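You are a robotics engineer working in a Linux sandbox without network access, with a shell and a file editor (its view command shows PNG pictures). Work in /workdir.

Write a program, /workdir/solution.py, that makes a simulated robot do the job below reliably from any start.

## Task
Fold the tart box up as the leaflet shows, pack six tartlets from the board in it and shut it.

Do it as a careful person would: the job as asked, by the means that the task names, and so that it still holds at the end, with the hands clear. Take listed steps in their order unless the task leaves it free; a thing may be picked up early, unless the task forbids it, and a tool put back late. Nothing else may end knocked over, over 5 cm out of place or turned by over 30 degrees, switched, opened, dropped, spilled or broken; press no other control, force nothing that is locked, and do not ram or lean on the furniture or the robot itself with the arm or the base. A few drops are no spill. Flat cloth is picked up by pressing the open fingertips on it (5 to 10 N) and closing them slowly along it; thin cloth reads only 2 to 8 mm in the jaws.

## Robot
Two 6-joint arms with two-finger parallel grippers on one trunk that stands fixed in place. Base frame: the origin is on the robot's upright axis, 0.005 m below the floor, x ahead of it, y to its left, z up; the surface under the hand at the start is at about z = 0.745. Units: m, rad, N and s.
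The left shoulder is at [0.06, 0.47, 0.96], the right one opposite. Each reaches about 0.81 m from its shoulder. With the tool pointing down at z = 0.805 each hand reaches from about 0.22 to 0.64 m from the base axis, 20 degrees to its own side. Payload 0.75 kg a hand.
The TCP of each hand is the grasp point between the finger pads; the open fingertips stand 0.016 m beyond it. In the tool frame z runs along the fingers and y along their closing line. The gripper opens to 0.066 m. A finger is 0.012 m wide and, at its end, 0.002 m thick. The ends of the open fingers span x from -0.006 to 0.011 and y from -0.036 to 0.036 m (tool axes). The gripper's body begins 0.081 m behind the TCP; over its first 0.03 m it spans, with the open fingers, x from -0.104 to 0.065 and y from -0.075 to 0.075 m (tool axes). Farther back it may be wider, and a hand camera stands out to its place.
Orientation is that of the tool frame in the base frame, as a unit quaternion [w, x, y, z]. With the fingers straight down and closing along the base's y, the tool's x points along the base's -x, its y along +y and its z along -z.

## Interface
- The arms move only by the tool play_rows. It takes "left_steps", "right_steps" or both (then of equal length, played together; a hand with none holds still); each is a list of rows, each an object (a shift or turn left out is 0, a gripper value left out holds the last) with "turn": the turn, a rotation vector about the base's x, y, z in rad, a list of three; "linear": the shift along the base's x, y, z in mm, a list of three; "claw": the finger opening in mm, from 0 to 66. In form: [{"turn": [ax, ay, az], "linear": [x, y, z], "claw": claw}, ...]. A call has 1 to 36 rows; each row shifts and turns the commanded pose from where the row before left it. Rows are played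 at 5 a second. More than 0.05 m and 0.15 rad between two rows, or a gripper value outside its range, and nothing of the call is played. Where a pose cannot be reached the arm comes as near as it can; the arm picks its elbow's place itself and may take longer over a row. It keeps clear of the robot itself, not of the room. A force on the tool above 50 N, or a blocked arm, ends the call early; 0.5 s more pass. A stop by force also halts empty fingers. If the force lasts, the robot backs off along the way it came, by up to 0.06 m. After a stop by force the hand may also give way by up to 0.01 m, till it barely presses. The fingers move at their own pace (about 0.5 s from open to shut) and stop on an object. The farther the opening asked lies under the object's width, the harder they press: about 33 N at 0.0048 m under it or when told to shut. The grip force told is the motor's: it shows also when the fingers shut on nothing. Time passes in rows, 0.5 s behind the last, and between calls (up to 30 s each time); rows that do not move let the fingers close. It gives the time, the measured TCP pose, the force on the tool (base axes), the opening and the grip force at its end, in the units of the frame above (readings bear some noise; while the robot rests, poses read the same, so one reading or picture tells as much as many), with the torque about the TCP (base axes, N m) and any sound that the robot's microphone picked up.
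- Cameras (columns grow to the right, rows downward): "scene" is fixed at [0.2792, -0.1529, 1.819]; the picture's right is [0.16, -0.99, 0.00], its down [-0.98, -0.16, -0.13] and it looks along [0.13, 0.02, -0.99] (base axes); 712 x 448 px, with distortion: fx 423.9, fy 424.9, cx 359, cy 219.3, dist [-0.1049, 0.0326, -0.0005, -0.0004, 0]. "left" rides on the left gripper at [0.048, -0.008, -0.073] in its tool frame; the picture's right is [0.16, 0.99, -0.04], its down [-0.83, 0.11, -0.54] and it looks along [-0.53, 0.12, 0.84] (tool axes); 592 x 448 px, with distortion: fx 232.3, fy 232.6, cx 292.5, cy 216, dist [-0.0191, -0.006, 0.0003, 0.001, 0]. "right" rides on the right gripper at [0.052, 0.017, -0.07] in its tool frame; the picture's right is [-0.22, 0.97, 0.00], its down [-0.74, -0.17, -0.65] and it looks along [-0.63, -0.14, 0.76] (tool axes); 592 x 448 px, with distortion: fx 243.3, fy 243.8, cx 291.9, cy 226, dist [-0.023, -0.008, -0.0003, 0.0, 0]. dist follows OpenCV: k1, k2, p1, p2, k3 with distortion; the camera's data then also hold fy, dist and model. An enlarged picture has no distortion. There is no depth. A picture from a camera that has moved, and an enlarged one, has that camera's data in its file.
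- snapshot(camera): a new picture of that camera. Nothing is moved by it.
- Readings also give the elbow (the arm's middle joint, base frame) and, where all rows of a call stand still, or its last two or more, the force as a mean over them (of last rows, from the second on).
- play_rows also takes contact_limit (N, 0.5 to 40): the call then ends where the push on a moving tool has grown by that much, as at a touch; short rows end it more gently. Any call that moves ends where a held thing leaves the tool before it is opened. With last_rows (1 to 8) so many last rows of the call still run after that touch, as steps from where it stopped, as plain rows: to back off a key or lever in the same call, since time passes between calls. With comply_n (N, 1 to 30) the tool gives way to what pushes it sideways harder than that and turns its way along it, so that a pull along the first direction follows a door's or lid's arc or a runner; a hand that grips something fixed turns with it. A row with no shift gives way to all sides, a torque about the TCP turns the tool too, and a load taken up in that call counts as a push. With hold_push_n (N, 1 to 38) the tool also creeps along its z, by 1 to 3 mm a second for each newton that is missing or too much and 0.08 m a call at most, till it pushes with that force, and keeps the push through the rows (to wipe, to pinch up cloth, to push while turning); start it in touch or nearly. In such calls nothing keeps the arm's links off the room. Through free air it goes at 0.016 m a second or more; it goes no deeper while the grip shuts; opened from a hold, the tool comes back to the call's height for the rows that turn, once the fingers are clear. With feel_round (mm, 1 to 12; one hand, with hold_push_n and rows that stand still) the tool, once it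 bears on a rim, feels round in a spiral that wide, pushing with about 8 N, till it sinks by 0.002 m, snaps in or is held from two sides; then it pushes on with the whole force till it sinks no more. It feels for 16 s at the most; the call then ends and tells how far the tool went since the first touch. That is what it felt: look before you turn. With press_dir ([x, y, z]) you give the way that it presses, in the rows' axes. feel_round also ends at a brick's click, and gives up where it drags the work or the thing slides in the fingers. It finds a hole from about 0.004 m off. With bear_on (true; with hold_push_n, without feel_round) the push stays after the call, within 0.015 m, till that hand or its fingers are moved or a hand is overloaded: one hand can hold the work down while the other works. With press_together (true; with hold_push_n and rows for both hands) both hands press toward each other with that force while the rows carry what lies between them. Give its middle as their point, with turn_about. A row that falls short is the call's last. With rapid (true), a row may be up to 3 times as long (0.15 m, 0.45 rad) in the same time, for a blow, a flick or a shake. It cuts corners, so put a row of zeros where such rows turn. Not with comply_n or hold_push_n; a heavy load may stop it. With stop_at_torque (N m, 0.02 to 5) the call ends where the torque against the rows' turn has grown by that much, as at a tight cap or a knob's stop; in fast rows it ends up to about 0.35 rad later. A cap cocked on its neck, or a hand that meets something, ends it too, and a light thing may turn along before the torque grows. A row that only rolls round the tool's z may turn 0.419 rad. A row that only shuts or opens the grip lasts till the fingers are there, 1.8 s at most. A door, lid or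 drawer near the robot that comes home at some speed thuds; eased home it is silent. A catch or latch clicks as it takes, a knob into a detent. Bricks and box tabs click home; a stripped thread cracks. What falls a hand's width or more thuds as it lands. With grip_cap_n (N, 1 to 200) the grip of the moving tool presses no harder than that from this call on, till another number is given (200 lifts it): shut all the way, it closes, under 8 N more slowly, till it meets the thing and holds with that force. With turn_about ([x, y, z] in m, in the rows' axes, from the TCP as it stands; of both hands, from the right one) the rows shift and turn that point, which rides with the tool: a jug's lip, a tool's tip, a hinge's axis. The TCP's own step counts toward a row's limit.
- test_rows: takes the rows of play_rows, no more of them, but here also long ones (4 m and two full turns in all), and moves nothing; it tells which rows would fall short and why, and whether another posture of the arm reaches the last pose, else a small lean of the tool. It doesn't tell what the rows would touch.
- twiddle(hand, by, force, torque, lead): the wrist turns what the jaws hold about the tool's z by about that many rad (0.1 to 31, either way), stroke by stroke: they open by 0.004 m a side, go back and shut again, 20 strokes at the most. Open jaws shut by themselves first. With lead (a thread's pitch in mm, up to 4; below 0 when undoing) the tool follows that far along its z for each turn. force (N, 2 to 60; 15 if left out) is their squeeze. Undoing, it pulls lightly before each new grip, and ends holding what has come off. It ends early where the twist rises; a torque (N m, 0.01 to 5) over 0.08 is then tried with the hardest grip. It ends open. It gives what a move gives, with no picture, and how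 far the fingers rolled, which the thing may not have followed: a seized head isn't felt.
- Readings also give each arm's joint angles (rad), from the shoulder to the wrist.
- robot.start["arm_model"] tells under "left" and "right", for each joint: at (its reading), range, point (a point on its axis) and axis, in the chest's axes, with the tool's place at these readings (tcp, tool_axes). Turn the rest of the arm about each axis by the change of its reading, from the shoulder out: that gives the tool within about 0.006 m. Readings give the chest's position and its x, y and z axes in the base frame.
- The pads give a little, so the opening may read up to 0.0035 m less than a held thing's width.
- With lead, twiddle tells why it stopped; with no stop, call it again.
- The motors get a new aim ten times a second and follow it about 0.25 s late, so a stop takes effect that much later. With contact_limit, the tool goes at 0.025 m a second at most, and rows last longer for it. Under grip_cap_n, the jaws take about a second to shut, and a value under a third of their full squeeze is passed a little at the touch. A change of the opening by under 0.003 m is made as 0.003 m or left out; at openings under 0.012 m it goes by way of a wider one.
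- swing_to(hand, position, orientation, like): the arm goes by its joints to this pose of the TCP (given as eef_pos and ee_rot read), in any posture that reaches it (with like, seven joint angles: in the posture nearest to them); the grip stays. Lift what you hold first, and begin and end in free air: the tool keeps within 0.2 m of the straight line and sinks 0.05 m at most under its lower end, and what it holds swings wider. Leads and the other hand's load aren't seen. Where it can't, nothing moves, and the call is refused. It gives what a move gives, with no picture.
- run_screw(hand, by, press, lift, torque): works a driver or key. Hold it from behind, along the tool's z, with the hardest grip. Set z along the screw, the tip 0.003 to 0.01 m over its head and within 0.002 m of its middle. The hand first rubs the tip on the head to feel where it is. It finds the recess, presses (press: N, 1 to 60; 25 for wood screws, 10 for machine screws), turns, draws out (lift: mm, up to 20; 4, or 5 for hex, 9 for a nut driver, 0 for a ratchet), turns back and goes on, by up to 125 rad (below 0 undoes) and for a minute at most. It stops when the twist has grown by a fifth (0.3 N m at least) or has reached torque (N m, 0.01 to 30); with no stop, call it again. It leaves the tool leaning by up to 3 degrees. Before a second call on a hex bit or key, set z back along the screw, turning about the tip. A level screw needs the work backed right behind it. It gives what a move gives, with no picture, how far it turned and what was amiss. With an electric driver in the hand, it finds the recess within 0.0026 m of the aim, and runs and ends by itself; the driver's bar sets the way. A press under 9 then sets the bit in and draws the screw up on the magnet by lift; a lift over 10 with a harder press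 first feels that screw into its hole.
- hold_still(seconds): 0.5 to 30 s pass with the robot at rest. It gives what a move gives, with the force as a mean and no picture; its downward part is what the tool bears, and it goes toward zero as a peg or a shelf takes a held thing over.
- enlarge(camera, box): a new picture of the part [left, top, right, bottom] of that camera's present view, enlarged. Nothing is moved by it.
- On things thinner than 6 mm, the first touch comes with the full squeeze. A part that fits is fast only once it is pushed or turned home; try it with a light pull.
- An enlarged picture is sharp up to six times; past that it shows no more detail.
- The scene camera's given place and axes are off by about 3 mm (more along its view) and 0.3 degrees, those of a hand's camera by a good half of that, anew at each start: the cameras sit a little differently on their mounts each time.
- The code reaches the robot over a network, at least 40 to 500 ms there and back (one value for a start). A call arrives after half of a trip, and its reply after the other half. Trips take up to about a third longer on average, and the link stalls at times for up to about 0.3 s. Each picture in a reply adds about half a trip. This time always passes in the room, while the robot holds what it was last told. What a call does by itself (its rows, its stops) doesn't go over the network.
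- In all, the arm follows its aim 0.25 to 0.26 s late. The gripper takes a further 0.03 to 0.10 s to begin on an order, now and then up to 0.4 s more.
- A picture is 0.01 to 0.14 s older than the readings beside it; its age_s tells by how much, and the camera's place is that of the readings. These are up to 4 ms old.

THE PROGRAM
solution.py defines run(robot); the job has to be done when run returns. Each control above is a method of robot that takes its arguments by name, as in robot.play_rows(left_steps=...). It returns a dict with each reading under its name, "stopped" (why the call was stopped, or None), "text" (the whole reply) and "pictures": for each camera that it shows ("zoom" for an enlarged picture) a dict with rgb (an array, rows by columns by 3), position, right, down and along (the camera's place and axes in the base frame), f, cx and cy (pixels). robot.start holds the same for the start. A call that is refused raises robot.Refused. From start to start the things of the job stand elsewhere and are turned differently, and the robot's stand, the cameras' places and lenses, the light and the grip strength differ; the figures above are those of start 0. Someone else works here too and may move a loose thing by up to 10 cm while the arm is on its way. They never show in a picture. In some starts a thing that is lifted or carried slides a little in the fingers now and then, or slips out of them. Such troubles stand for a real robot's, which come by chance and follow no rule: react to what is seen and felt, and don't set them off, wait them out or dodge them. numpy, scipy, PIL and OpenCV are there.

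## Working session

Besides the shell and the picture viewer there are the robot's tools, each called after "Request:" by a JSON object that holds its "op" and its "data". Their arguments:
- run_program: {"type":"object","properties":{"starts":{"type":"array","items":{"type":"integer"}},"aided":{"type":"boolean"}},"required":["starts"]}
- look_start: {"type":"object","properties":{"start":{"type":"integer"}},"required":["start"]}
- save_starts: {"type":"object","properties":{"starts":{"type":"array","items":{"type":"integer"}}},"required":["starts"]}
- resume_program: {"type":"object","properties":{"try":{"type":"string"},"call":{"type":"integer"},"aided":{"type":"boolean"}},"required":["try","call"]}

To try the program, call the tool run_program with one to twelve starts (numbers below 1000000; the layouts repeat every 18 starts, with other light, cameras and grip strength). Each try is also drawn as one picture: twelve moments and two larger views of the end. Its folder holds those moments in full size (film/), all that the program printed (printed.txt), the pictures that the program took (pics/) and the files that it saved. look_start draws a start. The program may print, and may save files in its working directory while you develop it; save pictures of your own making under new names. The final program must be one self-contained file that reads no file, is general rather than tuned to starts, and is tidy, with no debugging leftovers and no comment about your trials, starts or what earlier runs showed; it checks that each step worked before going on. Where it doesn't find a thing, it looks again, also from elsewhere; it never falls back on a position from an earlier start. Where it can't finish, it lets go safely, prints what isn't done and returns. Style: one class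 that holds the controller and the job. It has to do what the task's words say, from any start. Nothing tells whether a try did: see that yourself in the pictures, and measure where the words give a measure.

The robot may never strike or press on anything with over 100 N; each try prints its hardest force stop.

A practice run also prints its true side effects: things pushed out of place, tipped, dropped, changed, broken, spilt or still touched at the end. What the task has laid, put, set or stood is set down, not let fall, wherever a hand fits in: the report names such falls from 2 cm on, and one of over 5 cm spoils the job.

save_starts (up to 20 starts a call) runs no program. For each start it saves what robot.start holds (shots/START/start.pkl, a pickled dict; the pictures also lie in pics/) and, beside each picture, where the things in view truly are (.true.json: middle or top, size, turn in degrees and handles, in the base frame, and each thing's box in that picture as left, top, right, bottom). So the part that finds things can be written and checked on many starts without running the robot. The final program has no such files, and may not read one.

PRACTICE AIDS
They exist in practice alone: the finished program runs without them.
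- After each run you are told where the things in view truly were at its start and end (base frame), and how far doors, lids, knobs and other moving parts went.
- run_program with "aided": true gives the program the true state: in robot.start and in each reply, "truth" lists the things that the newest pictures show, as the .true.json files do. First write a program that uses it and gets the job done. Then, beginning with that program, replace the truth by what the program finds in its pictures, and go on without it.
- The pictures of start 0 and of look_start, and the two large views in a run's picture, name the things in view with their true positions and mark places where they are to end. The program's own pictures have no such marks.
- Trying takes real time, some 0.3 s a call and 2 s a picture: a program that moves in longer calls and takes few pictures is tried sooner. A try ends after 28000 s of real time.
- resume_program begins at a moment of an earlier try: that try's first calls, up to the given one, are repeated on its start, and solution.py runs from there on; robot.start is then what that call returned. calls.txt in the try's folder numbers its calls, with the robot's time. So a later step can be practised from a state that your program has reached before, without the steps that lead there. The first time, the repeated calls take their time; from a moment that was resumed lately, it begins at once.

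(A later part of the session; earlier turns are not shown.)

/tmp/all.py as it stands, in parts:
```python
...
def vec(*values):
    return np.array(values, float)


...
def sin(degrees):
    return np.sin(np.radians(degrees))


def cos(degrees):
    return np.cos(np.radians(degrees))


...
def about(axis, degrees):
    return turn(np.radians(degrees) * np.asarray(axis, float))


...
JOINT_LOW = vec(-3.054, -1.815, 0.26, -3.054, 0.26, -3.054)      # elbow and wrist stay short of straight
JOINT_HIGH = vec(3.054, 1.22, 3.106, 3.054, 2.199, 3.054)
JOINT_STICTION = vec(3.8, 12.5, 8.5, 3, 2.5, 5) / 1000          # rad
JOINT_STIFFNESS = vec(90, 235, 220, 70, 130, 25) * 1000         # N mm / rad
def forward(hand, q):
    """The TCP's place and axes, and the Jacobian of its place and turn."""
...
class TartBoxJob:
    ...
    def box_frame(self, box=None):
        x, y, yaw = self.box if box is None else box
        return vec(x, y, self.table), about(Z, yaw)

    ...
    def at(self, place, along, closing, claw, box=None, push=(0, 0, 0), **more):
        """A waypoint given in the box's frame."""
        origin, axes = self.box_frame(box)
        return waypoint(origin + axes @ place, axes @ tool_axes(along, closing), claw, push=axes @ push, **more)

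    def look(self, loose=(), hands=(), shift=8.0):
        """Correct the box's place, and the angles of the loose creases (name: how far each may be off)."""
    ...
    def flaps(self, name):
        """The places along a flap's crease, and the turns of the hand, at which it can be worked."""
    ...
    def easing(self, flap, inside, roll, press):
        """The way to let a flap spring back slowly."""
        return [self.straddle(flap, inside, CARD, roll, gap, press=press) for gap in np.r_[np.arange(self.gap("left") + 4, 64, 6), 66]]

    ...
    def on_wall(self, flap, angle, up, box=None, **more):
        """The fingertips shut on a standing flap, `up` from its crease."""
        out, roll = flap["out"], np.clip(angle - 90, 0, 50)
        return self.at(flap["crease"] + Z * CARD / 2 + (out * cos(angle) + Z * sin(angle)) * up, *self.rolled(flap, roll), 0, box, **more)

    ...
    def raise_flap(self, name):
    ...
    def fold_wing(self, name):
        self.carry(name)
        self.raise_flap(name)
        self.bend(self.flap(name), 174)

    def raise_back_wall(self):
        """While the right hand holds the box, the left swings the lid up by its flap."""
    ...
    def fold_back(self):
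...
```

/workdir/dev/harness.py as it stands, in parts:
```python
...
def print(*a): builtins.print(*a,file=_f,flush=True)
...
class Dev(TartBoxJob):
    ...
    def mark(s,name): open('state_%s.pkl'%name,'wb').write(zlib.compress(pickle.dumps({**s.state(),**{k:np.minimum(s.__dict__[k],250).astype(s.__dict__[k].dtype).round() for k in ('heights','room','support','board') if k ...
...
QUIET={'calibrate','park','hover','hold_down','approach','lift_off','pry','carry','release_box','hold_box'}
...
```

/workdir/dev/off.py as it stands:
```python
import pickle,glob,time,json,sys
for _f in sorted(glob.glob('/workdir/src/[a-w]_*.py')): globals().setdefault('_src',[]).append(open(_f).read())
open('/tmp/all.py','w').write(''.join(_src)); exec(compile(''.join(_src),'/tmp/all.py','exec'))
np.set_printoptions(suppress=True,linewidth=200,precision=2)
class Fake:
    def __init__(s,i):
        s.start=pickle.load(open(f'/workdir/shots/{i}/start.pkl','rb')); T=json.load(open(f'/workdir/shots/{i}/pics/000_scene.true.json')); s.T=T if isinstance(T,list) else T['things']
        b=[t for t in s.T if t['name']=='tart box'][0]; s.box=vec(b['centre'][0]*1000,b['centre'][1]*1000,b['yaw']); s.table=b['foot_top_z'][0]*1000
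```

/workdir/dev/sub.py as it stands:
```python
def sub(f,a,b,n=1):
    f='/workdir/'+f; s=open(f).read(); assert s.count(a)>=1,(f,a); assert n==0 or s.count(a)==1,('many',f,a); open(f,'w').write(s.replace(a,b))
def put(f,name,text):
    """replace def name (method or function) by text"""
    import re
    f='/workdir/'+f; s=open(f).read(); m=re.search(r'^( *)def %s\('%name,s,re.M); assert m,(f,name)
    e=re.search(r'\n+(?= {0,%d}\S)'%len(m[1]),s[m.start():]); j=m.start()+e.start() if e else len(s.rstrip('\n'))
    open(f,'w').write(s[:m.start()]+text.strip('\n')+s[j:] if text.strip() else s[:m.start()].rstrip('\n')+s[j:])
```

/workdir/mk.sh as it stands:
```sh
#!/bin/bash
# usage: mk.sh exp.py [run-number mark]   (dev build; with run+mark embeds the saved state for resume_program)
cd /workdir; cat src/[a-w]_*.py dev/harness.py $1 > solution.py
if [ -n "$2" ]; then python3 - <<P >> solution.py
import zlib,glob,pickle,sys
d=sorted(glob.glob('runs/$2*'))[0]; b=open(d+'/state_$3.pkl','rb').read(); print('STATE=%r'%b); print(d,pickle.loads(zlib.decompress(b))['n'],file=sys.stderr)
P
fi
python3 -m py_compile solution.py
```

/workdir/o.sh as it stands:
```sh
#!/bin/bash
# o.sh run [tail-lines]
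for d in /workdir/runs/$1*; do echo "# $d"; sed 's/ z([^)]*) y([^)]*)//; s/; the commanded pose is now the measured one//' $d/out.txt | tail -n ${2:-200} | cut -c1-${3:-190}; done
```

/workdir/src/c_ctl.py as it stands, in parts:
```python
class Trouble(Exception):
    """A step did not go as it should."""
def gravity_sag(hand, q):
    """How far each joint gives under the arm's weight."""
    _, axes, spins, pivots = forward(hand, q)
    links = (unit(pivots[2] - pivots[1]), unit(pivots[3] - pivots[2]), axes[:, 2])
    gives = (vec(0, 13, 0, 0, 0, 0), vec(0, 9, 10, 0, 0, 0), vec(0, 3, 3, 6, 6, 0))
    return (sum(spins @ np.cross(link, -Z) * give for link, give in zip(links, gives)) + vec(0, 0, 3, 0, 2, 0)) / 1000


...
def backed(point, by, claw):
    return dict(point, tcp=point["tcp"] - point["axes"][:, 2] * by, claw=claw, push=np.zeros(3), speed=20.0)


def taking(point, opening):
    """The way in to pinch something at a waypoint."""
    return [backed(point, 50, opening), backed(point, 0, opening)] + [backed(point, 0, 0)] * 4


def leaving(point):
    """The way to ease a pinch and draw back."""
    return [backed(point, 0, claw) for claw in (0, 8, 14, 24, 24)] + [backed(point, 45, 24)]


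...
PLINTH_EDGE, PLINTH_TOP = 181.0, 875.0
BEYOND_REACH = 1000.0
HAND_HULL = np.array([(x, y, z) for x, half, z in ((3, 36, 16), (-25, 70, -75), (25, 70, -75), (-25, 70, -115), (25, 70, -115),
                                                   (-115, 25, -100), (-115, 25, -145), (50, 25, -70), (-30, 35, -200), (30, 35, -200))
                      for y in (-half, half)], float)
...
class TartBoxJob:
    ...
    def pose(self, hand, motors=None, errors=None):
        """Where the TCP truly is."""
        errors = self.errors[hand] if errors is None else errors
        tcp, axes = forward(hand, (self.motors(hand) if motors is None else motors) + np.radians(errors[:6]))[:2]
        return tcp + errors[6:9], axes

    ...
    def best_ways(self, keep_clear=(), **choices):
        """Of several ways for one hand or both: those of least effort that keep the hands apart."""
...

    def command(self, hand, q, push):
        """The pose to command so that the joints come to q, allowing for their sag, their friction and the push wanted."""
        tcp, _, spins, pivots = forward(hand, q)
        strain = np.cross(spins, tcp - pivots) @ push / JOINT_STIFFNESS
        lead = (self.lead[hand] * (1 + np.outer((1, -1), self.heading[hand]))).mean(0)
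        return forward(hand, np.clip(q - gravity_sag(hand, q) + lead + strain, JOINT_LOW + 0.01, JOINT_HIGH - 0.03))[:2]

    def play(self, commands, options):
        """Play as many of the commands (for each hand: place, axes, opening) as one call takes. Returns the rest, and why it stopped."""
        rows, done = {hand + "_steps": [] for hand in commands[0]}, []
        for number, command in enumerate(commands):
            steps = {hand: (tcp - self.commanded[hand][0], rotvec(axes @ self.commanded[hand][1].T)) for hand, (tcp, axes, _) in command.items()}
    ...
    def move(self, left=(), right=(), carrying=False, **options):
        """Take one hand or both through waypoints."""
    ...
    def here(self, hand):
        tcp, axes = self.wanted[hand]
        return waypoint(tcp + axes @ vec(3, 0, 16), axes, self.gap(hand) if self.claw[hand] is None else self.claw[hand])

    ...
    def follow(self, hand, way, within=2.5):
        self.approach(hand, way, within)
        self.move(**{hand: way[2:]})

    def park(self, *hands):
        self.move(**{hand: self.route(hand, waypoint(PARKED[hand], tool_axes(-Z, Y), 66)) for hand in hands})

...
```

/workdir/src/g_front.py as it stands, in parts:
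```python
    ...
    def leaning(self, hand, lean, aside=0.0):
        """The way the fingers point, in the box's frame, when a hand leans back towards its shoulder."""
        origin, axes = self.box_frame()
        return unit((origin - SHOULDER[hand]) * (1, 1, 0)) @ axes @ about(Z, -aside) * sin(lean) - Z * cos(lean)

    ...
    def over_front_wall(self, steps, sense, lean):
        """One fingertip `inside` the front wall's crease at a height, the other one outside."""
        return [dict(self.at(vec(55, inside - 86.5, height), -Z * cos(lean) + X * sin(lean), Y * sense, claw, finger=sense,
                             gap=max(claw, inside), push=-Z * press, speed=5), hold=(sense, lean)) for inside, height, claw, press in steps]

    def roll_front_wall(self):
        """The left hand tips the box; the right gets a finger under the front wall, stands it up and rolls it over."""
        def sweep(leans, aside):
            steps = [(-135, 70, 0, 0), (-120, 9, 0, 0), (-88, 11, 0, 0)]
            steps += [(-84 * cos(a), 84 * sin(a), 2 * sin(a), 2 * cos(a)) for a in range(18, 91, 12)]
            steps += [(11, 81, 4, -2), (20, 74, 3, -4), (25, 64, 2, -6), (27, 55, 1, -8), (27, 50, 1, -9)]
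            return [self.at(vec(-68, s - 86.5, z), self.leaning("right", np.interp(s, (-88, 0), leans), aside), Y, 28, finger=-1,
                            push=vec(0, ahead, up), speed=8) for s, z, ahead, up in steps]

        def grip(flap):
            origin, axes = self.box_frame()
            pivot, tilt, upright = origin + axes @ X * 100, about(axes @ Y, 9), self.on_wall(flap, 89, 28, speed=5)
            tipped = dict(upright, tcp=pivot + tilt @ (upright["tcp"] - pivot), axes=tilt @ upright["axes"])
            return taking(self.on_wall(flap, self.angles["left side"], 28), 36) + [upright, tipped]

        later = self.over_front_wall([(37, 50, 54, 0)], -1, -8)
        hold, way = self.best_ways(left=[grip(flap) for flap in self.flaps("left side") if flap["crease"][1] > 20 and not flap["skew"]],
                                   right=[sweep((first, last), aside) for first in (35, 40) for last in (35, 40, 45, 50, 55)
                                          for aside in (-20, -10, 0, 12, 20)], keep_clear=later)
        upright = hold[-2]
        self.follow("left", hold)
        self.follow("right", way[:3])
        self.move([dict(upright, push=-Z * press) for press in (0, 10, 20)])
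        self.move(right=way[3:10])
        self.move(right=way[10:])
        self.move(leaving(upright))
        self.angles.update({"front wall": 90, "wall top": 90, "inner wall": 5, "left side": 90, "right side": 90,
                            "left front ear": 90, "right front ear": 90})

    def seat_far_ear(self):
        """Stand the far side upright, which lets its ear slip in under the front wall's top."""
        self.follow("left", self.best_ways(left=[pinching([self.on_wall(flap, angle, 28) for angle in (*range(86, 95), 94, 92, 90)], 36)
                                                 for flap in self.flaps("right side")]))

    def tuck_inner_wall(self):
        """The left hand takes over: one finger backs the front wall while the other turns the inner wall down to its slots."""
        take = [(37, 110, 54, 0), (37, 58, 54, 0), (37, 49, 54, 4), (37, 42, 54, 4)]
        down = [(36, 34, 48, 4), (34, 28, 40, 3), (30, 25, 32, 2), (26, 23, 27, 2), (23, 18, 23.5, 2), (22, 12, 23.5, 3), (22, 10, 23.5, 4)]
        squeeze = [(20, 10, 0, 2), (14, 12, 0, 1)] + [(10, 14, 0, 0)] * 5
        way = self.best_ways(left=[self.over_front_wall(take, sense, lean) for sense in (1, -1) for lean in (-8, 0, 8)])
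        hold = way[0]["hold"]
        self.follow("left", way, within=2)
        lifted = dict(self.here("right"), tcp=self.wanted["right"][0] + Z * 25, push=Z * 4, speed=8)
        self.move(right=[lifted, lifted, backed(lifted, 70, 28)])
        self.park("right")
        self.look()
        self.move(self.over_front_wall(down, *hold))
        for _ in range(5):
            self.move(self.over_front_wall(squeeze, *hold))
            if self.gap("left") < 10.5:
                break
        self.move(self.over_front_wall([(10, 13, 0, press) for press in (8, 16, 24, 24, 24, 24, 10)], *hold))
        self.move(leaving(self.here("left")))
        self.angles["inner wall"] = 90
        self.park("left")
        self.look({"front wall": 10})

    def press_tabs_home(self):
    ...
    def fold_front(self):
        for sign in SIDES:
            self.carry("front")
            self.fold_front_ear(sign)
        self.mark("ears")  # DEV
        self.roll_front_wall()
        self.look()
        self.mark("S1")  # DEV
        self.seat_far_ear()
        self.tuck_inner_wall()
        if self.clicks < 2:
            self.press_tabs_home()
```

Request:
{"op": "resume_program", "data": {"try": "078_start1", "call": 136, "aided": true}}

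```text
start 1: the program ran to its end; ended at 367 s after 13 calls; force stops 0; side effects: tart box inner is still touched; picture: runs/083_start1/film.png
truly, at the start (base frame, m): tart box middle [0.391, 0.235, 0.742], turned 10.0 degrees; tartlet middle [0.488, -0.198, 0.763], turned -54.0 degrees; tart box inside top [0.391, 0.237, 0.743], turned 10.0 degrees; tartlet middle [0.394, -0.262, 0.763], turned 91.0 degrees; tartlet middle [0.463, -0.292, 0.763], turned -55.0 degrees; tartlet middle [0.383, -0.202, 0.763], turned 24.0 degrees; tartlet middle [0.312, -0.253, 0.763], turned -78.0 degrees; tartlet middle [0.317, -0.185, 0.763], turned 72.0 degrees; tart box inner wall middle [0.419, 0.074, 0.742], turned to 0.0 degrees (shut 90.0, open 0.0); tart box wall top middle [0.415, 0.1, 0.742], turned to -0.0 degrees (shut 90.0, open 0.0); tart box left front ear middle [0.292, 0.104, 0.742], turned to -0.0 degrees (shut 90.0, open 0.0); tart box front wall middle [0.41, 0.126, 0.742], turned to -0.0 degrees (shut 90.0, open 0.0); tart box left side middle [0.273, 0.215, 0.742], turned to 0.0 degrees (shut 90.0, open 0.0); tart box right front ear middle [0.529, 0.145, 0.742], turned to -0.0 degrees (shut 90.0, open 0.0); board middle [0.388, -0.228, 0.746], turned 83.0 degrees; tart box right side middle [0.51, 0.256, 0.742], turned to 0.0 degrees (shut 90.0, open 0.0)
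truly, at the end (base frame, m): tart box middle [0.393, 0.233, 0.742], turned -1.0 degrees; tartlet middle [0.488, -0.198, 0.763], turned -54.0 degrees; tart box inside top [0.393, 0.235, 0.743], turned -1.0 degrees; tartlet middle [0.394, -0.262, 0.763], turned 91.0 degrees; tartlet middle [0.463, -0.292, 0.763], turned -55.0 degrees; tartlet middle [0.383, -0.202, 0.763], turned 24.0 degrees; tartlet middle [0.312, -0.253, 0.763], turned -78.0 degrees; tartlet middle [0.317, -0.185, 0.763], turned 72.0 degrees; tart box wall top middle [0.392, 0.141, 0.789], turned to 82.8 degrees (shut 90.0, open 0.0); tart box inner wall middle [0.392, 0.166, 0.785], turned to 32.0 degrees (shut 90.0, open 0.0); tart box left front ear middle [0.325, 0.15, 0.765], turned to 89.0 degrees (shut 90.0, open 0.0); tart box front wall middle [0.392, 0.142, 0.765], turned to 78.7 degrees (shut 90.0, open 0.0); tart box left side middle [0.296, 0.235, 0.765], turned to 90.0 degrees (shut 90.0, open 0.0); tart box right side middle [0.489, 0.232, 0.765], turned to 91.3 degrees (shut 90.0, open 0.0); tart box left back ear middle [0.298, 0.344, 0.765], turned to -1.1 degrees (shut 90.0, open 0.0); tart box right back ear middle [0.491, 0.342, 0.765], turned to -1.1 degrees (shut 90.0, open 0.0)
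truly, parts that move: tart box inner wall turns from 90 (shut) to 0 (open) degrees: 0 at the start, 0 to 32 on the way, 32 at the end; tart box wall top turns from 90 (shut) to 0 (open) degrees: -0 at the start, -0 to 94.7 on the way, 82.8 at the end; tart box left front ear turns from 90 (shut) to 0 (open) degrees: -0 at the start, -0 to 89.6 on the way, 89 at the end; tart box front wall turns from 90 (shut) to 0 (open) degrees: -0 at the start, -0 to 88.2 on the way, 78.7 at the end; tart box left side turns from 90 (shut) to 0 (open) degrees: 0 at the start, 0 to 90 on the way, 90 at the end; tart box right front ear turns from 90 (shut) to 0 (open) degrees: -0 at the start, -0 to -0 on the way, -0 at the end; tart box right side turns from 90 (shut) to 0 (open) degrees: 0 at the start, 0 to 91.7 on the way, 91.3 at the end; tart box left back ear turns from 90 (shut) to 0 (open) degrees: -1.1 at the start, -1.1 to -1.1 on the way, -1.1 at the end
```

```bash
cd /workdir && ./o.sh 083 30 200
```

```text
# /workdir/runs/083_start1
139 exp: L(-97.7 44.7 27.2) F(3 -3 30) g1.9/30 box=(-2 2 1) rs=92
140 test: lF(2 -2 30) R(-66.1 -62.2 61.7)(-68.0 -44.9 85.8) F(5 6 -3) g27.7/0 iw=4 wt=72 lfe=89 fw=84
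141 test: lF(3 -2 28) R(-61.0 -55.3 70.6)(-63.1 -38.2 95.1) F(-4 -8 4) g27.9/0 wt=67 fw=82
142 test: lF(3 -1 29) R(-60.7 -55.8 70.3)(-62.2 -38.7 94.5) F(5 7 -4) g27.7/0 wt=69 fw=80
143 test: lF(2 -2 27) R(-61.6 -52.2 60.9)(-63.6 -35.3 84.8) F(-1 -5 6) g27.4/0 iw=7 wt=81 fw=79
144 test: lF(4 -1 29) R(-63.2 -53.8 50.4)(-65.1 -37.1 73.9) F(1 1 8) g26.8/0 iw=10 wt=94 fw=77
145 exp: L(-94.9 43.6 75.1) F(1 1 -4) g23.8/0 box=(-2 1 1) wt=95 ls=90 rs=90
plan 63 -2
147 exp: L(53.4 -50.4 44.8)(53.3 -106.2 44.9) F(-2 0 13) g53.8/0 iw=30 wt=83 fw=78 rs=91
148 test: lF(-2 0 11) R(-68.1 -54.4 52.9)(-70.0 -37.1 77.2) F(4 8 -5) g27.9/0 iw=32
149 test: lF(-0 0 11) R(-68.1 -54.2 59.7)(-70.0 -36.8 84.0) F(3 7 -4) g27.9/0 fw=79
== mark end 149 t=367
```

```bash
cd /workdir
python3 - <<'E'
exec(open('dev/sub.py').read())
f='src/g_front.py'
put(f,'roll_front_wall','''
    def roll_front_wall(self):
        """The left hand tips the box; the right gets a finger under the front wall, stands it up and rolls it over.

        Returns the way by which that finger eases off and presses again.
        """
        def sweep(leans, aside):
            steps = [(-135, 70, 0, 0), (-120, 9, 0, 0), (-88, 11, 0, 0)]
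            steps += [(-84 * cos(a), 84 * sin(a), 2 * sin(a), 2 * cos(a)) for a in range(18, 91, 12)]
            steps += [(11, 81, 4, -2), (20, 74, 3, -4), (25, 64, 2, -6), (27, 55, 1, -8), (27, 50, 1, -8)]
            steps += [(24, 62, 0, 0), (28, 68, 0, 0), (23, 68, 0, 0), (27, 60, 2, -4), (29, 50, 3, -7)]
            return [self.at(vec(-68, s - 86.5, z), self.leaning("right", np.interp(s, (-88, 0), leans), aside), Y, 28, finger=-1,
                            push=vec(0, ahead, up), speed=8) for s, z, ahead, up in steps]

        def grip(flap):
            origin, axes = self.box_frame()
            pivot, tilt, upright = origin + axes @ X * 100, about(axes @ Y, 9), self.on_wall(flap, 89, 28, speed=5)
            tipped = dict(upright, tcp=pivot + tilt @ (upright["tcp"] - pivot), axes=tilt @ upright["axes"])
            return taking(self.on_wall(flap, self.angles["left side"], 28), 36) + [upright, tipped]

        later = self.over_front_wall([(37, 50, 54, 0)], -1, -8)
        hold, way = self.best_ways(left=[grip(flap) for flap in self.flaps("left side") if flap["crease"][1] > 20 and not flap["skew"]],
                                   right=[sweep((first, last), aside) for first in (35, 40) for last in (35, 40, 45, 50, 55, 60)
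                                          for aside in (-20, -10, 0, 12, 20)], keep_clear=later)
        upright = hold[-2]
        self.follow("left", hold)
        self.follow("right", way[:3])
        self.move([dict(upright, push=-Z * press) for press in (0, 10, 20)])
        self.move(right=way[3:-5])
        self.move(leaving(upright))
        self.angles.update({"front wall": 90, "wall top": 90, "inner wall": 5, "left side": 90, "right side": 90,
                            "left front ear": 90, "right front ear": 90})
        return way[-5:]
''')
put(f,'seat_far_ear','''
    def seat_far_ear(self, easing):
        """With the far side held upright and the right finger easing off, the far ear slips in under the front wall's top."""
        way = self.best_ways(left=[taking(self.on_wall(flap, 88, 28), 36) + [self.on_wall(flap, 92, 28, push=-Z * 20)]
                                   for flap in self.flaps("right side")])
        self.follow("left", way)
        self.move(right=easing)
        self.move(leaving(way[-1]))

    def take_over_front_wall(self, easing):
        """The left hand sets a finger on the inner wall, which gives when nothing props it; then the right hand leaves."""
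        take = [(37, 110, 54, 0), (37, 58, 54, 0), (37, 49, 54, 4), (37, 40, 54, 4)]
        for _ in range(4):
            self.seat_far_ear(easing)
            way = self.best_ways(left=[self.over_front_wall(take, sense, lean) for sense in (1, -1) for lean in (-8, 0, 8)])
            self.follow("left", way, within=2)
            if self.pose("left")[0][2] < way[-1]["tcp"][2] + 5.5:
                lifted = dict(easing[-1], tcp=easing[-1]["tcp"] + Z * 25, push=Z * 2)
                self.move(right=[lifted, backed(lifted, 70, 28)])
                self.park("right")
                return way[0]["hold"]
            self.move(way[1::-1])
        raise Trouble("the inner wall won't turn down")
''')
sub(f,'''    def tuck_inner_wall(self):
        """The left hand takes over: one finger backs the front wall while the other turns the inner wall down to its slots."""
        take = [(37, 110, 54, 0), (37, 58, 54, 0), (37, 49, 54, 4), (37, 42, 54, 4)]
''','''    def tuck_inner_wall(self, hold):
        """One finger backs the front wall while the other turns the inner wall down to its slots."""
''')
sub(f,'''        way = self.best_ways(left=[self.over_front_wall(take, sense, lean) for sense in (1, -1) for lean in (-8, 0, 8)])
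        hold = way[0]["hold"]
        self.follow("left", way, within=2)
        lifted = dict(self.here("right"), tcp=self.wanted["right"][0] + Z * 25, push=Z * 4, speed=8)
        self.move(right=[lifted, lifted, backed(lifted, 70, 28)])
        self.park("right")
''','')
sub(f,'''        self.roll_front_wall()
        self.look()
        self.mark("S1")  # DEV
        self.seat_far_ear()
        self.tuck_inner_wall()
''','''        easing = self.roll_front_wall()
        self.look()
        self.tuck_inner_wall(self.take_over_front_wall(easing))
''')
E
cat > dev/x2.py <<'E'
def exp(g):
    SPLIT.update(tuck_inner_wall=4,seat_far_ear=3)
    e=g.roll_front_wall(); g.look(); g.tuck_inner_wall(g.take_over_front_wall(e)); g.press_tabs_home(); g.mark('front')
    if g.clicks==2: g.fold_back()
E
./mk.sh dev/x2.py 078_start1 ears
```

```text
runs/078_start1 117
```

Request:
{"op": "resume_program", "data": {"try": "078_start1", "call": 117, "aided": true}}

```text
start 1: the program ran to its end; ended at 580 s after 105 calls; force stops 1, the hardest at 60 N; side effects: tart box lid is still touched; picture: runs/084_start1/film.png
truly, at the start (base frame, m): tart box middle [0.391, 0.235, 0.742], turned 10.0 degrees; tartlet middle [0.488, -0.198, 0.763], turned -54.0 degrees; tart box inside top [0.391, 0.237, 0.743], turned 10.0 degrees; tartlet middle [0.394, -0.262, 0.763], turned 91.0 degrees; tartlet middle [0.463, -0.292, 0.763], turned -55.0 degrees; tartlet middle [0.383, -0.202, 0.763], turned 24.0 degrees; tartlet middle [0.312, -0.253, 0.763], turned -78.0 degrees; tartlet middle [0.317, -0.185, 0.763], turned 72.0 degrees; tart box inner wall middle [0.419, 0.074, 0.742], turned to 0.0 degrees (shut 90.0, open 0.0); tart box wall top middle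 [0.415, 0.1, 0.742], turned to -0.0 degrees (shut 90.0, open 0.0); tart box left front ear middle [0.292, 0.104, 0.742], turned to -0.0 degrees (shut 90.0, open 0.0); tart box front wall middle [0.41, 0.126, 0.742], turned to -0.0 degrees (shut 90.0, open 0.0); tart box left side middle [0.273, 0.215, 0.742], turned to 0.0 degrees (shut 90.0, open 0.0); tart box right front ear middle [0.529, 0.145, 0.742], turned to -0.0 degrees (shut 90.0, open 0.0); board middle [0.388, -0.228, 0.746], turned 83.0 degrees; tart box right side middle [0.51, 0.256, 0.742], turned to 0.0 degrees (shut 90.0, open 0.0)
truly, at the end (base frame, m): tart box middle [0.388, 0.208, 0.742], turned 0.0 degrees; tartlet middle [0.488, -0.198, 0.763], turned -54.0 degrees; tart box inside top [0.389, 0.21, 0.743], turned 0.0 degrees; tartlet middle [0.394, -0.262, 0.763], turned 91.0 degrees; tartlet middle [0.463, -0.292, 0.763], turned -55.0 degrees; tartlet middle [0.383, -0.202, 0.763], turned 24.0 degrees; tartlet middle [0.312, -0.253, 0.763], turned -78.0 degrees; tartlet middle [0.317, -0.185, 0.763], turned 72.0 degrees; tart box left lid wing middle [0.279, 0.427, 0.742], turned to 0.5 degrees (shut 90.0, open 0.0); tart box lid middle [0.389, 0.423, 0.742], turned to 0.0 degrees (shut 90.0, open 0.0); tart box lid flap middle [0.39, 0.524, 0.742], turned to 0.2 degrees (shut 90.0, open 0.0); tart box left back ear middle [0.318, 0.295, 0.766], turned to 81.5 degrees (shut 90.0, open 0.0); tart box back wall middle [0.389, 0.318, 0.742], turned to -0.0 degrees (shut 90.0, open 0.0); tart box right lid wing middle [0.48, 0.426, 0.76], turned to 95.1 degrees (shut 90.0, open 0.0); tart box right back ear middle [0.46, 0.296, 0.766], turned to 78.9 degrees (shut 90.0, open 0.0); tart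 box left side middle [0.292, 0.208, 0.765], turned to 88.9 degrees (shut 90.0, open 0.0)
truly, parts that move: tart box inner wall turns from 90 (shut) to 0 (open) degrees: 0 at the start, -0.6 to 109 on the way, 95.1 at the end; tart box wall top turns from 90 (shut) to 0 (open) degrees: -0 at the start, -1.2 to 97.3 on the way, 84 at the end; tart box left front ear turns from 90 (shut) to 0 (open) degrees: -0 at the start, -0 to 90.8 on the way, 89.6 at the end; tart box front wall turns from 90 (shut) to 0 (open) degrees: -0 at the start, -4.2 to 90 on the way, 89.4 at the end; tart box left side turns from 90 (shut) to 0 (open) degrees: 0 at the start, 0 to 91.7 on the way, 88.9 at the end; tart box right front ear turns from 90 (shut) to 0 (open) degrees: -0 at the start, -1.1 to 148.6 on the way, 89.6 at the end; tart box right side turns from 90 (shut) to 0 (open) degrees: 0 at the start, 0 to 92 on the way, 89.1 at the end; tart box lid flap turns from 90 (shut) to 0 (open) degrees: 0 at the start, 0 to 0.2 on the way, 0.2 at the end
```

```bash
cd /workdir && ./o.sh 084 90 170
```

```text
# /workdir/runs/084_start1
plan 65 -2
120 roll_front_wall: L(-89.4 44.2 62.5) F(-5 1 2) g1.9/30 box=(0 -4 -1)tilt9 ls=90 rs=74
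123 roll_front_wall: R(-61.5 -180.1 8.1)(-62.1 -155.1 25.1) F(-4 -12 5) g28.3/1 box=(3 3 0)tilt7 iw=-1 wt=-1 fw=-4 ls=92 bw=-2
124 roll_front_wall: L(-96.8 48.2 27.9) F(0 3 24) g1.9/30 box=(-1 2 0) iw=3 wt=4 fw=7 ls=90 bw=0
125 roll_front_wall: R(-67.5 -56.0 53.7)(-70.4 -42.0 78.3) F(-0 -1 10) g26.4/0 iw=13 wt=73 lfe=90 fw=90 ls=89 rfe=115
126 roll_front_wall: L(-96.1 44.6 76.2) F(-1 1 -5) g23.8/0 box=(-2 2 0) iw=11 wt=80
127 look (-2 2 1)  226/64 box=0
129 seat_far_ear: L(97.8 45.4 28.8) F(1 0 2) g1.9/30 rF(-1 -2 8) iw=8 wt=87 fw=89 rs=90
130 seat_far_ear: L(96.8 46.1 28.6) F(10 -4 12) g1.9/30 rF(0 -2 9) iw=7 wt=88 rs=92
131 seat_far_ear: lF(7 -3 12) R(-67.5 -63.2 65.9)(-70.1 -48.1 91.4) F(3 7 -4) g27.7/0 box=(-2 0 1) iw=4 wt=64 lfe=89 fw=85 ls=85
132 seat_far_ear: lF(6 -2 13) R(-67.2 -55.5 51.2)(-69.8 -41.0 76.2) F(-1 -6 10) g27.0/0 box=(-2 1 1) iw=15 wt=82 lfe=91 ls=87
133 seat_far_ear: L(94.9 47.4 28.9) F(2 -1 -1) g13.9/0 rF(-0 -4 10) box=(-3 1 1)
134 seat_far_ear: L(95.2 46.0 74.3) F(2 -1 -4) g23.8/0 rF(1 -3 10) rfe=90
plan 64 4
136 take_over_front_wall: L(54.4 -50.4 42.0)(54.3 -106.2 42.2) F(1 -0 10) g53.8/0 box=(-4 1 1) iw=19 wt=93 lfe=89 ls=90 rfe=89 rs=90
137 take_over_front_wall: R(-71.5 -119.1 108.2)(-74.0 -103.9 133.8) F(2 7 -3) g27.9/0 iw=22 fw=86
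139 look (-5 0 1)  268/4 box=0 iw=20 wt=96 lfe=90 fw=87 rfe=90
  !! ['stopped in row 7 (left hand): the held thing left the tool']
142 tuck_inner_wall: L(56.4 -63.7 24.8)(56.4 -91.5 25.1) F(-7 5 7) g25.8/3 box=(2 1 -1) iw=51 wt=97 fw=88
143 tuck_inner_wall: L(57.2 -66.8 13.3)(57.2 -92.9 13.3) F(-3 3 10) g24.1/4 box=(2 -1 -1) iw=61 fw=89
144 tuck_inner_wall: L(57.4 -70.7 14.2)(57.4 -91.9 14.2) F(-3 2 4) g19.2/27 iw=80 wt=85 ls=89 rs=89
145 tuck_inner_wall: L(57.2 -71.4 14.1)(57.2 -91.8 14.1) F(-3 4 4) g18.4/25 iw=83 wt=83
146 tuck_inner_wall: L(56.5 -79.1 13.7)(56.5 -89.5 13.7) F(-5 5 2) g8.4/27 box=0 iw=109 wt=71 fw=90 ls=88 rs=88
147 tuck_inner_wall: L(56.3 -79.1 13.8)(56.4 -89.5 13.8) F(-7 5 1) g8.4/28 
148 tuck_inner_wall: L(57.2 -79.6 12.6)(57.3 -90.0 12.6) F(-2 2 26) g8.4/27 iw=107 wt=73
149 tuck_inner_wall: L(57.2 -79.5 12.8)(57.3 -89.9 12.8) F(-0 2 16) g8.4/27 iw=106 wt=75
150 tuck_inner_wall: L(57.1 -84.3 11.6) F(-1 1 0) g24.3/0 box=(2 -0 -0) iw=103 wt=76
151 tuck_inner_wall: L(61.1 -83.2 55.4) F(-0 -1 -3) g24.3/0 
153 look (0 -0 -1) fw~88 366/23 box=(2 -0 0)
  !! ['heard: click, click']
155 press_tabs_home: L(-0.5 -79.8 52.5) F(0 1 14) g60.0/1 iw=98 wt=81 fw=89 ls=89 rs=89
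156 press_tabs_home: L(-0.5 -79.8 52.0) F(0 0 19) g59.9/0 iw=96 wt=83
157 press_tabs_home: L(0.8 -81.2 98.1) F(0 -0 -3) g59.7/0 iw=95 wt=84
159 look (0 -0 0)  368/19 box=(2 0 0)
== mark front 159 t=403
goal ('back',) [408. 204.   0.] [52.]
164 look (-3 3 -1)  373/19 
170 look (-1 -2 -0)  293/15 box=0
plan 58 -16
174 fold_back_ears: L(-68.8 80.4 82.8) F(0 0 -4) g24.1/0 box=(-2 2 1) lbe=82
177 fold_back_ears: L(69.2 80.9 80.4) F(-0 -0 -5) g23.8/0 box=(5 -2 1) rbe=79
180 look (4 -3 1) lbe~81 rbe~86 369/17 box=(2 1 -0)
== mark be 180 t=479
183 look (1 0 0) rlw~0 564/126 box=0
192 look (-13 0 1) rlw~23 542/126 rlw=22
202 look (-4 0 0) rlw~64 569/110 rlw=60
206 bend: L(52.4 227.1 3.6)(67.9 226.8 7.3) F(-4 -1 29) g13.9/8 rlw=172
207 bend: L(52.3 226.2 3.5)(102.2 225.0 18.1) F(-3 0 30) g50.0/0 rlw=95
208 bend: L(51.7 226.4 3.8)(115.5 224.8 22.3) F(-5 -0 30) g64.4/0 box=(-2 0 -0)
goal ('left lid wing',) [396. 204.   0.] [88.]
214 look (-4 0 -0)  336/46 box=0
217 look (0 -0 -0) llw~-12 434/59 
  !! ['stopped in row 2 (left hand): the force on the tool passed its limit at 60 N (the readings are from after the stop)']
TROUBLE stopped in row 2 (left hand): the force on the tool passed its limit at 60 N (the readings are from after the stop) ['run', 'exp', 'fold_back', 'fold_wing', 'rais
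== mark end 222 t=580
```

```bash
cd /workdir && cat > dev/sv.py <<'E'
# python3 dev/sv.py run first last : servo log
import sys,pickle,glob
exec(open('/workdir/dev/off.py').read())
np.set_printoptions(suppress=True,precision=0,linewidth=200)
for n,tag,h,qw,q,hd,ld,push,F in pickle.load(open(glob.glob('/workdir/runs/%s*/servo.pkl'%sys.argv[1])[0],'rb')):
    if int(sys.argv[2])<=n<=int(sys.argv[3]) and qw is not None:
        print(n,tag,h[0],'q',(q*100).round(),'at',forward(h,q)[0],'off',forward(h,q)[0]-forward(h,qw)[0],'push',push,'F',np.array(F))
E
python3 dev/sv.py 084 183 222; tail -2 runs/084*/out.txt; tail -8 runs/084*/calls.txt | cut -c1-250
```

```text
184 approach l q [-28.  71. 162.  46.  97. 100.] at [504. 420. 758.] off [ 0. -2. -1.] push [0. 0. 0.] F [-2.  2.  3.]
185 hold_down l q [-28.  72. 161.  46.  96.  99.] at [503. 420. 754.] off [ 0. -2.  1.] push [ -3.  -0. -30.] F [-1.  0. 35.]
186 pry l q [-28.  71. 163.  47.  95.  99.] at [502. 420. 754.] off [ 0. -2.  1.] push [ -6.  -0. -30.] F [12. -2. 27.]
187 pry l q [-38.  53. 214. 141.  54. -21.] at [472. 416. 762.] off [-4. -2. -3.] push [ -8.  -0. -34.] F [11. -2. 23.]
188 pry l q [-37.  52. 212. 139.  54. -16.] at [481. 416. 769.] off [-0. -2.  1.] push [  0.   0. -30.] F [ 2.  1. 19.]
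189 lift_off l q [-28.  58. 165.  45. 103. 102.] at [503. 420. 810.] off [-0. -2. -2.] push [0. 0. 0.] F [-0.  0. -4.]
190 hover l q [-10.  36. 154.  -1. 118. 146.] at [514. 422. 920.] off [ 1. -1.  0.] push [0. 0. 0.] F [-0. -1. -3.]
193 approach l q [-28.  67. 170.  46.  94.  97.] at [482. 424. 758.] off [-4.  1. -2.] push [0. 0. 0.] F [-5.  2.  3.]
194 approach l q [-28.  67. 170.  47.  93.  96.] at [486. 423. 759.] off [-0.  0. -1.] push [0. 0. 0.] F [-1.  1. -4.]
195 hold_down l q [-28.  68. 169.  47.  93.  96.] at [488. 422. 754.] off [ 2. -1.  1.] push [ -3.  -0. -30.] F [ 2.  0. 30.]
196 pry l q [-28.  67. 171.  47.  92.  96.] at [483. 422. 754.] off [-1. -1.  0.] push [ -6.  -0. -30.] F [14. -2. 25.]
197 pry l q [-43.  52. 229. 171.  60. -63.] at [440. 419. 756.] off [-6. -2. -4.] push [ -8.  -0. -34.] F [ 3. -1. 36.]
198 pry l q [-41.  50. 225. 165.  59. -53.] at [457. 419. 769.] off [-1. -2.  0.] push [  0.   0. -30.] F [-2.  0. 22.]
199 lift_off l q [-29.  54. 172.  45. 101. 100.] at [488. 421. 810.] off [-0. -2. -2.] push [0. 0. 0.] F [-0. -1. -4.]
200 hover l q [-10.  32. 162.  -1. 114. 144.] at [501. 423. 920.] off [ 2. -1. -0.] push [0. 0. 0.] F [ 1. -1. -3.]
203 approach l q [-30.  61. 182.  50.  87.  89.] at [465. 422. 759.] off [-2. -1. -2.] push [0. 0. 0.] F [-4.  1.  2.]
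204 approach l q [-30.  61. 181.  50.  86.  89.] at [468. 421. 761.] off [ 1. -1. -0.] push [0. 0. 0.] F [-0.  0. -4.]
205 hold_down l q [-30.  62. 181.  51.  85.  88.] at [469. 421. 755.] off [ 2. -2.  1.] push [ -3.  -0. -28.] F [ 6. -2. 28.]
206 bend l q [-36.  50. 210.  83.  60.  43.] at [434. 418. 757.] off [ 1. -2.  1.] push [  0.   0. -28.] F [-4. -1. 29.]
207 bend l q [-36.  50. 208.  89.  60.  39.] at [450. 416. 762.] off [-1. -4. -0.] push [  0.   0. -28.] F [-3.  0. 30.]
208 bend l q [-35.  51. 205.  87.  61.  42.] at [457. 416. 764.] off [-1. -4.  0.] push [  0.   0. -28.] F [-4. -0. 30.]
209 lift_off l q [-28.  53. 174.  45. 100.  99.] at [482. 423. 812.] off [-1. -0. -0.] push [0. 0. 0.] F [-0. -0. -4.]
210 approach l q [-57.  71. 145.  -2.  92.  97.] at [481. 197. 784.] off [-1. -3. -1.] push [0. 0. 0.] F [ 0. -1.  1.]
211 approach l q [-57.  71. 145.  -1.  93.  98.] at [482. 199. 785.] off [-1. -2. -1.] push [0. 0. 0.] F [ 4. -3. -3.]
212 carry l q [-56.  64. 140.  -0. 105.  99.] at [486. 200. 829.] off [ 0. -0. -1.] push [0. 0. 0.] F [-0. -1. -4.]
213 park l q [ 86. -33. 210.  -0. 131.  84.] at [ 234.  671. 1006.] off [-2. -0.  3.] push [0. 0. 0.] F [4. 3. 1.]
215 hover l q [  -9.  -39.  245.   -0.  102. -168.] at [278. 450. 921.] off [ 1. -0.  3.] push [0. 0. 0.] F [5. 0. 0.]
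218 approach l q [ 27.  26. 261. -90.  48. -47.] at [276. 456. 759.] off [-4. -2. -1.] push [0. 0. 0.] F [-2. -2.  3.]
219 approach l q [ 28.  26. 261. -91.  48. -44.] at [279. 457. 759.] off [-1. -1. -1.] push [0. 0. 0.] F [-0. -1. -3.]
220 hold_down l q [ 29.  29. 260. -95.  47. -40.] at [281. 459. 754.] off [1. 1. 1.] push [  3.  -0. -30.] F [-6.  5. 43.]
222 pry l q [ 29.  29. 259. -93.  48. -42.] at [283. 458. 754.] off [0. 0. 0.] push [0. 0. 0.] F [-2.  0.  2.]
TROUBLE stopped in row 2 (left hand): the force on the tool passed its limit at 60 N (the readings are from after the stop); the commanded pose is now the measured one ['run', 'exp', 'fold_back', 'fold_wing', 'raise_flap', 'pry', 'move', 'move1', 'move']
== mark end 222 t=580
215 570.9 s play_rows
216 570.9 s enlarge
217 571.0 s snapshot
218 574.6 s play_rows
219 575.4 s play_rows
220 577.0 s play_rows
221 579.0 s play_rows
222 579.8 s swing_to
```

```bash
cd /workdir && cat > /tmp/a.py <<'E'
import sys,pickle,glob
exec(open('/workdir/dev/off.py').read())
np.set_printoptions(suppress=True,precision=0,linewidth=200)
for n,tag,h,qw,q,hd,ld,push,F in pickle.load(open(glob.glob('/workdir/runs/084*/servo.pkl')[0],'rb')):
    if n>=183 and push.any():
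        tcp,_,sp,pv=forward(h,q); J=np.c_[np.cross(sp,tcp-pv),sp]
        lead=(ld*(1+np.outer((1,-1),hd))).mean(0)
        f=lambda dq:np.linalg.solve(J,JOINT_STIFFNESS*dq)[:3]
        print(n,tag,hd,'push',push,'lead',f(lead),'err',f(qw-q),'sum',push+f(lead)+f(qw-q),'F',-np.array(F),'perjoint',[int(np.linalg.norm(f(v))) for v in np.diag(JOINT_STICTION)])
E
python3 /tmp/a.py
```

```text
185 hold_down [-1.  1. -1.  1. -1. -1.] push [ -3.  -0. -30.] lead [11. -3. -7.] err [-2.  2. -2.] sum [  6.  -1. -39.] F [  1.  -0. -35.] perjoint [0, 9, 9, 0, 1, 0]
186 pry [-1. -1.  1.  1. -1. -1.] push [ -6.  -0. -30.] lead [-17.   4.   7.] err [ 5. -1. -0.] sum [-17.   4. -24.] F [-12.   2. -27.] perjoint [0, 9, 9, 0, 1, 0]
187 pry [-1. -1.  1.  1.  1. -1.] push [ -8.  -0. -34.] lead [-12.   4.   9.] err [ 8. -2.  4.] sum [-12.   2. -21.] F [-11.   2. -23.] perjoint [1, 10, 7, 1, 0, 0]
188 pry [ 1. -1. -1. -1.  1.  1.] push [  0.   0. -30.] lead [ 4. -1. 10.] err [ 5. -3.  0.] sum [  8.  -4. -20.] F [ -2.  -1. -19.] perjoint [0, 10, 7, 1, 0, 0]
195 hold_down [ 0.  1. -1.  1. -1. -1.] push [ -3.  -0. -30.] lead [13. -4. -9.] err [-8.  3.  1.] sum [  2.  -1. -38.] F [ -2.  -0. -30.] perjoint [0, 9, 9, 0, 0, 0]
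196 pry [-1. -1.  1.  1. -1. -1.] push [ -6.  -0. -30.] lead [-17.   5.   6.] err [ 9. -3. -1.] sum [-14.   2. -25.] F [-14.   2. -25.] perjoint [0, 9, 8, 0, 0, 0]
197 pry [-1.  1.  1.  1.  1. -1.] push [ -8.  -0. -34.] lead [ -5.   2. -11.] err [ 7. -1. -0.] sum [ -6.   2. -45.] F [ -3.   1. -36.] perjoint [1, 11, 7, 1, 0, 0]
198 pry [ 1. -1. -1. -1. -1.  1.] push [  0.   0. -30.] lead [ 4. -1. 11.] err [ -3.   4. -10.] sum [  1.   4. -29.] F [  2.  -0. -22.] perjoint [1, 10, 7, 1, 0, 0]
205 hold_down [ 1.  1. -1.  1. -1. -1.] push [ -3.  -0. -28.] lead [11. -2. -8.] err [-4.  2.  1.] sum [  4.  -0. -35.] F [ -6.   2. -28.] perjoint [0, 9, 8, 0, 0, 0]
206 bend [ 1.  1. -1. -1.  1.  1.] push [  0.   0. -28.] lead [12. -3. -6.] err [ 1. -0.  1.] sum [ 13.  -3. -33.] F [  4.   1. -29.] perjoint [0, 10, 7, 0, 0, 0]
207 bend [ 1.  1. -1. -1.  1.  1.] push [  0.   0. -28.] lead [12. -3. -6.] err [ 3.  1. -1.] sum [ 14.  -2. -34.] F [  3.  -0. -30.] perjoint [0, 10, 7, 0, 0, 0]
208 bend [ 1.  1. -1. -1.  1.  1.] push [  0.   0. -28.] lead [12. -3. -6.] err [ 3.  1. -1.] sum [ 15.  -2. -35.] F [  4.   0. -30.] perjoint [0, 10, 7, 0, 0, 0]
220 hold_down [ 1.  1. -1. -1. -1.  1.] push [  3.  -0. -30.] lead [ 10.   6. -17.] err [ 1. -5.  1.] sum [ 14.   1. -46.] F [  6.  -5. -43.] perjoint [1, 14, 6, 1, 0, 1]
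```

```bash
cd /workdir && python3 - <<'E'
exec(open('dev/sub.py').read())
f='src/c_ctl.py'
put(f,'command','''
    def command(self, hand, q, push):
        """The pose to command so that the joints come to q, allowing for their sag, their friction and the push wanted."""
        lead = (self.lead[hand] * (1 + np.outer((1, -1), self.heading[hand]))).mean(0)
        if push.any():
            tcp, _, spins, pivots = forward(hand, q)
            levers, force = np.cross(spins, tcp - pivots), np.linalg.norm(push)
            friction = np.linalg.solve(np.c_[levers, spins], lead * JOINT_STIFFNESS)[:3] @ push / force
            lead = lead + levers @ push * np.clip((HARDEST_PUSH - friction) / force, 0.5, 1) / JOINT_STIFFNESS
        return forward(hand, np.clip(q - gravity_sag(hand, q) + lead, JOINT_LOW + 0.01, JOINT_HIGH - 0.03))[:2]
''')
sub(f,'BEYOND_REACH = 1000.0\n','BEYOND_REACH = 1000.0\nHARDEST_PUSH = 41.0     # N, as the motors feel it\n')
E
cat > dev/x2.py <<'E'
def exp(g):
    QUIET.discard('pry')
    for side in ("right", "left"):
        g.fold_wing(side + " lid wing"); g.mark(side)
    g.raise_flap("lid flap"); g.mark("flat")
    g.raise_back_wall(); g.mark('back')
E
./mk.sh dev/x2.py 084_start1 be
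```

```text
runs/084_start1 180
```

Request:
{"op": "resume_program", "data": {"try": "084_start1", "call": 180, "aided": true}}

```text
start 1: the program ran to its end; ended at 724 s after 102 calls; force stops 0; side effects: none; picture: runs/085_start1/film.png
truly, at the start (base frame, m): tart box middle [0.391, 0.235, 0.742], turned 10.0 degrees; tartlet middle [0.488, -0.198, 0.763], turned -54.0 degrees; tart box inside top [0.391, 0.237, 0.743], turned 10.0 degrees; tartlet middle [0.394, -0.262, 0.763], turned 91.0 degrees; tartlet middle [0.463, -0.292, 0.763], turned -55.0 degrees; tartlet middle [0.383, -0.202, 0.763], turned 24.0 degrees; tartlet middle [0.312, -0.253, 0.763], turned -78.0 degrees; tartlet middle [0.317, -0.185, 0.763], turned 72.0 degrees; tart box inner wall middle [0.419, 0.074, 0.742], turned to 0.0 degrees (shut 90.0, open 0.0); tart box wall top middle [0.415, 0.1, 0.742], turned to -0.0 degrees (shut 90.0, open 0.0); tart box left front ear middle [0.292, 0.104, 0.742], turned to -0.0 degrees (shut 90.0, open 0.0); tart box front wall middle [0.41, 0.126, 0.742], turned to -0.0 degrees (shut 90.0, open 0.0); tart box left side middle [0.273, 0.215, 0.742], turned to 0.0 degrees (shut 90.0, open 0.0); tart box right front ear middle [0.529, 0.145, 0.742], turned to -0.0 degrees (shut 90.0, open 0.0); board middle [0.388, -0.228, 0.746], turned 83.0 degrees; tart box right side middle [0.51, 0.256, 0.742], turned to 0.0 degrees (shut 90.0, open 0.0)
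truly, at the end (base frame, m): tart box middle [0.4, 0.197, 0.742], turned 1.0 degrees; tartlet middle [0.488, -0.198, 0.763], turned -54.0 degrees; tart box inside top [0.4, 0.199, 0.743], turned 1.0 degrees; tartlet middle [0.394, -0.262, 0.763], turned 91.0 degrees; tartlet middle [0.463, -0.292, 0.763], turned -55.0 degrees; tartlet middle [0.383, -0.202, 0.763], turned 24.0 degrees; tartlet middle [0.312, -0.253, 0.763], turned -78.0 degrees; tartlet middle [0.317, -0.185, 0.763], turned 72.0 degrees; tart box lid flap middle [0.394, 0.474, 0.845], turned to 57.1 degrees (shut 90.0, open 0.0); tart box left lid wing middle [0.305, 0.394, 0.803], turned to 93.1 degrees (shut 90.0, open 0.0); tart box lid middle [0.396, 0.402, 0.786], turned to 24.4 degrees (shut 90.0, open 0.0); board middle [0.388, -0.228, 0.746], turned 83.0 degrees; tart box right lid wing middle [0.485, 0.398, 0.803], turned to 97.6 degrees (shut 90.0, open 0.0)
truly, parts that move: tart box inner wall turns from 90 (shut) to 0 (open) degrees: 0 at the start, -0.6 to 109 on the way, 95.1 at the end; tart box wall top turns from 90 (shut) to 0 (open) degrees: -0 at the start, -1.2 to 97.3 on the way, 84 at the end; tart box left front ear turns from 90 (shut) to 0 (open) degrees: -0 at the start, -0 to 90.8 on the way, 89.6 at the end; tart box front wall turns from 90 (shut) to 0 (open) degrees: -0 at the start, -4.2 to 90 on the way, 89.4 at the end; tart box left side turns from 90 (shut) to 0 (open) degrees: 0 at the start, 0 to 91.7 on the way, 88.8 at the end; tart box right front ear turns from 90 (shut) to 0 (open) degrees: -0 at the start, -0 to 115.3 on the way, 89.6 at the end; tart box right side turns from 90 (shut) to 0 (open) degrees: 0 at the start, 0 to 92 on the way, 88.9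 at the end; tart box lid flap turns from 90 (shut) to 0 (open) degrees: 0 at the start, 0 to 109.1 on the way, 57.1 at the end
```

```bash
cd /workdir && ./o.sh 085 90 150 | tail -n +13
```

```text
206 look (-1 -0 -0) rlw~86 543/132 
212 bend: L(48.7 227.3 4.8)(62.8 227.2 8.2) F(-8 2 35) g12.5/2 rlw=172
213 bend: L(48.8 226.5 3.8)(102.6 225.0 19.6) F(-3 -0 31) g54.1/0 rlw=98
214 bend: L(48.2 226.3 3.9)(111.5 224.6 22.4) F(-4 0 31) g64.0/0 
== mark right 215 t=561
218 look (-0 1 -0) llw~-1 629/136 
223 pry: L(-70.3 229.6 3.7)(-131.8 229.4 1.4) F(-12 1 37) g59.5/18 box=(-2 0 0)
224 pry: L(-77.7 230.3 3.8)(-117.3 229.8 30.6) F(-15 -0 34) g45.8/12 box=0 llw=49
225 pry: L(-77.8 229.8 3.4)(-144.0 228.4 4.3) F(-7 -4 31) g64.2/0 llw=24
226 pry: L(-74.1 228.8 4.0)(-122.8 228.8 2.0) F(-2 3 18) g46.7/1 box=(3 -1 -1)
227 pry: L(-73.0 230.4 3.8)(-101.2 229.8 28.5) F(-15 1 37) g35.5/10 llw=82
228 pry: L(-74.6 229.2 3.6)(-141.4 228.3 3.8) F(-5 -3 28) g64.8/0 llw=40
232 look (4 -1 -0) llw~44 642/136 box=0
237 pry: L(-62.0 229.5 2.8)(-114.2 228.8 0.3) F(-7 0 33) g50.2/5 llw=47
238 pry: L(-62.3 229.6 2.7)(-80.5 229.5 9.7) F(-6 -0 28) g17.5/4 llw=147
239 pry: L(-62.5 228.8 3.0)(-130.0 228.4 3.2) F(2 -1 19) g65.5/0 llw=76
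243 look (-0 0 0) llw~82 662/180 
246 bend: L(-51.2 227.8 3.2)(-65.9 227.7 6.9) F(3 -1 19) g13.1/0 llw=172
247 bend: L(-51.0 227.7 3.2)(-102.2 227.4 22.7) F(2 -1 21) g52.8/0 llw=93
248 bend: L(-51.1 227.9 3.3)(-113.2 227.7 26.7) F(1 -0 19) g64.4/0 
== mark left 249 t=642
252 look (-0 -1 -0) lf~-0 450/98 
257 pry: L(-0.7 271.7 2.6)(-1.1 335.5 -0.1) F(2 9 37) g61.9/15 
258 pry: L(-0.8 278.6 3.4)(-0.9 318.9 29.5) F(-0 8 29) g46.0/9 box=(1 -5 -0) lf=47 lbe=81
259 pry: L(-1.2 279.2 2.8)(-1.7 346.2 3.3) F(-6 4 35) g65.0/0 lf=23
260 pry: L(-1.2 277.9 2.7)(-1.7 325.9 0.5) F(-6 4 37) g46.0/0 box=(1 -6 -0)
  !! ['stopped in row 20 (left hand): the held thing left the tool']
263 pry: L(-0.9 276.7 3.7)(-0.6 293.6 18.5) F(-1 4 25) g20.5/0 box=(1 -7 -0) lf=109
264 pry: L(-1.0 276.9 3.5)(-0.9 326.6 46.2) F(3 -1 22) g63.5/0 lf=58
268 look (0 -7 0) lf~62 479/64 box=0
== mark flat 268 t=687
274 look (1 -1 -0) lf~62 294/44 
279 raise_back_wall: L(2.3 254.3 194.2) F(-0 0 -3) g23.9/0 box=0tilt2 lf=57 l=28 lbe=82 bw=7
282 look (-1 1 -0) bw~2 380/45 box=0 l=24 bw=5
== mark back 282 t=724
== mark end 282 t=724
```

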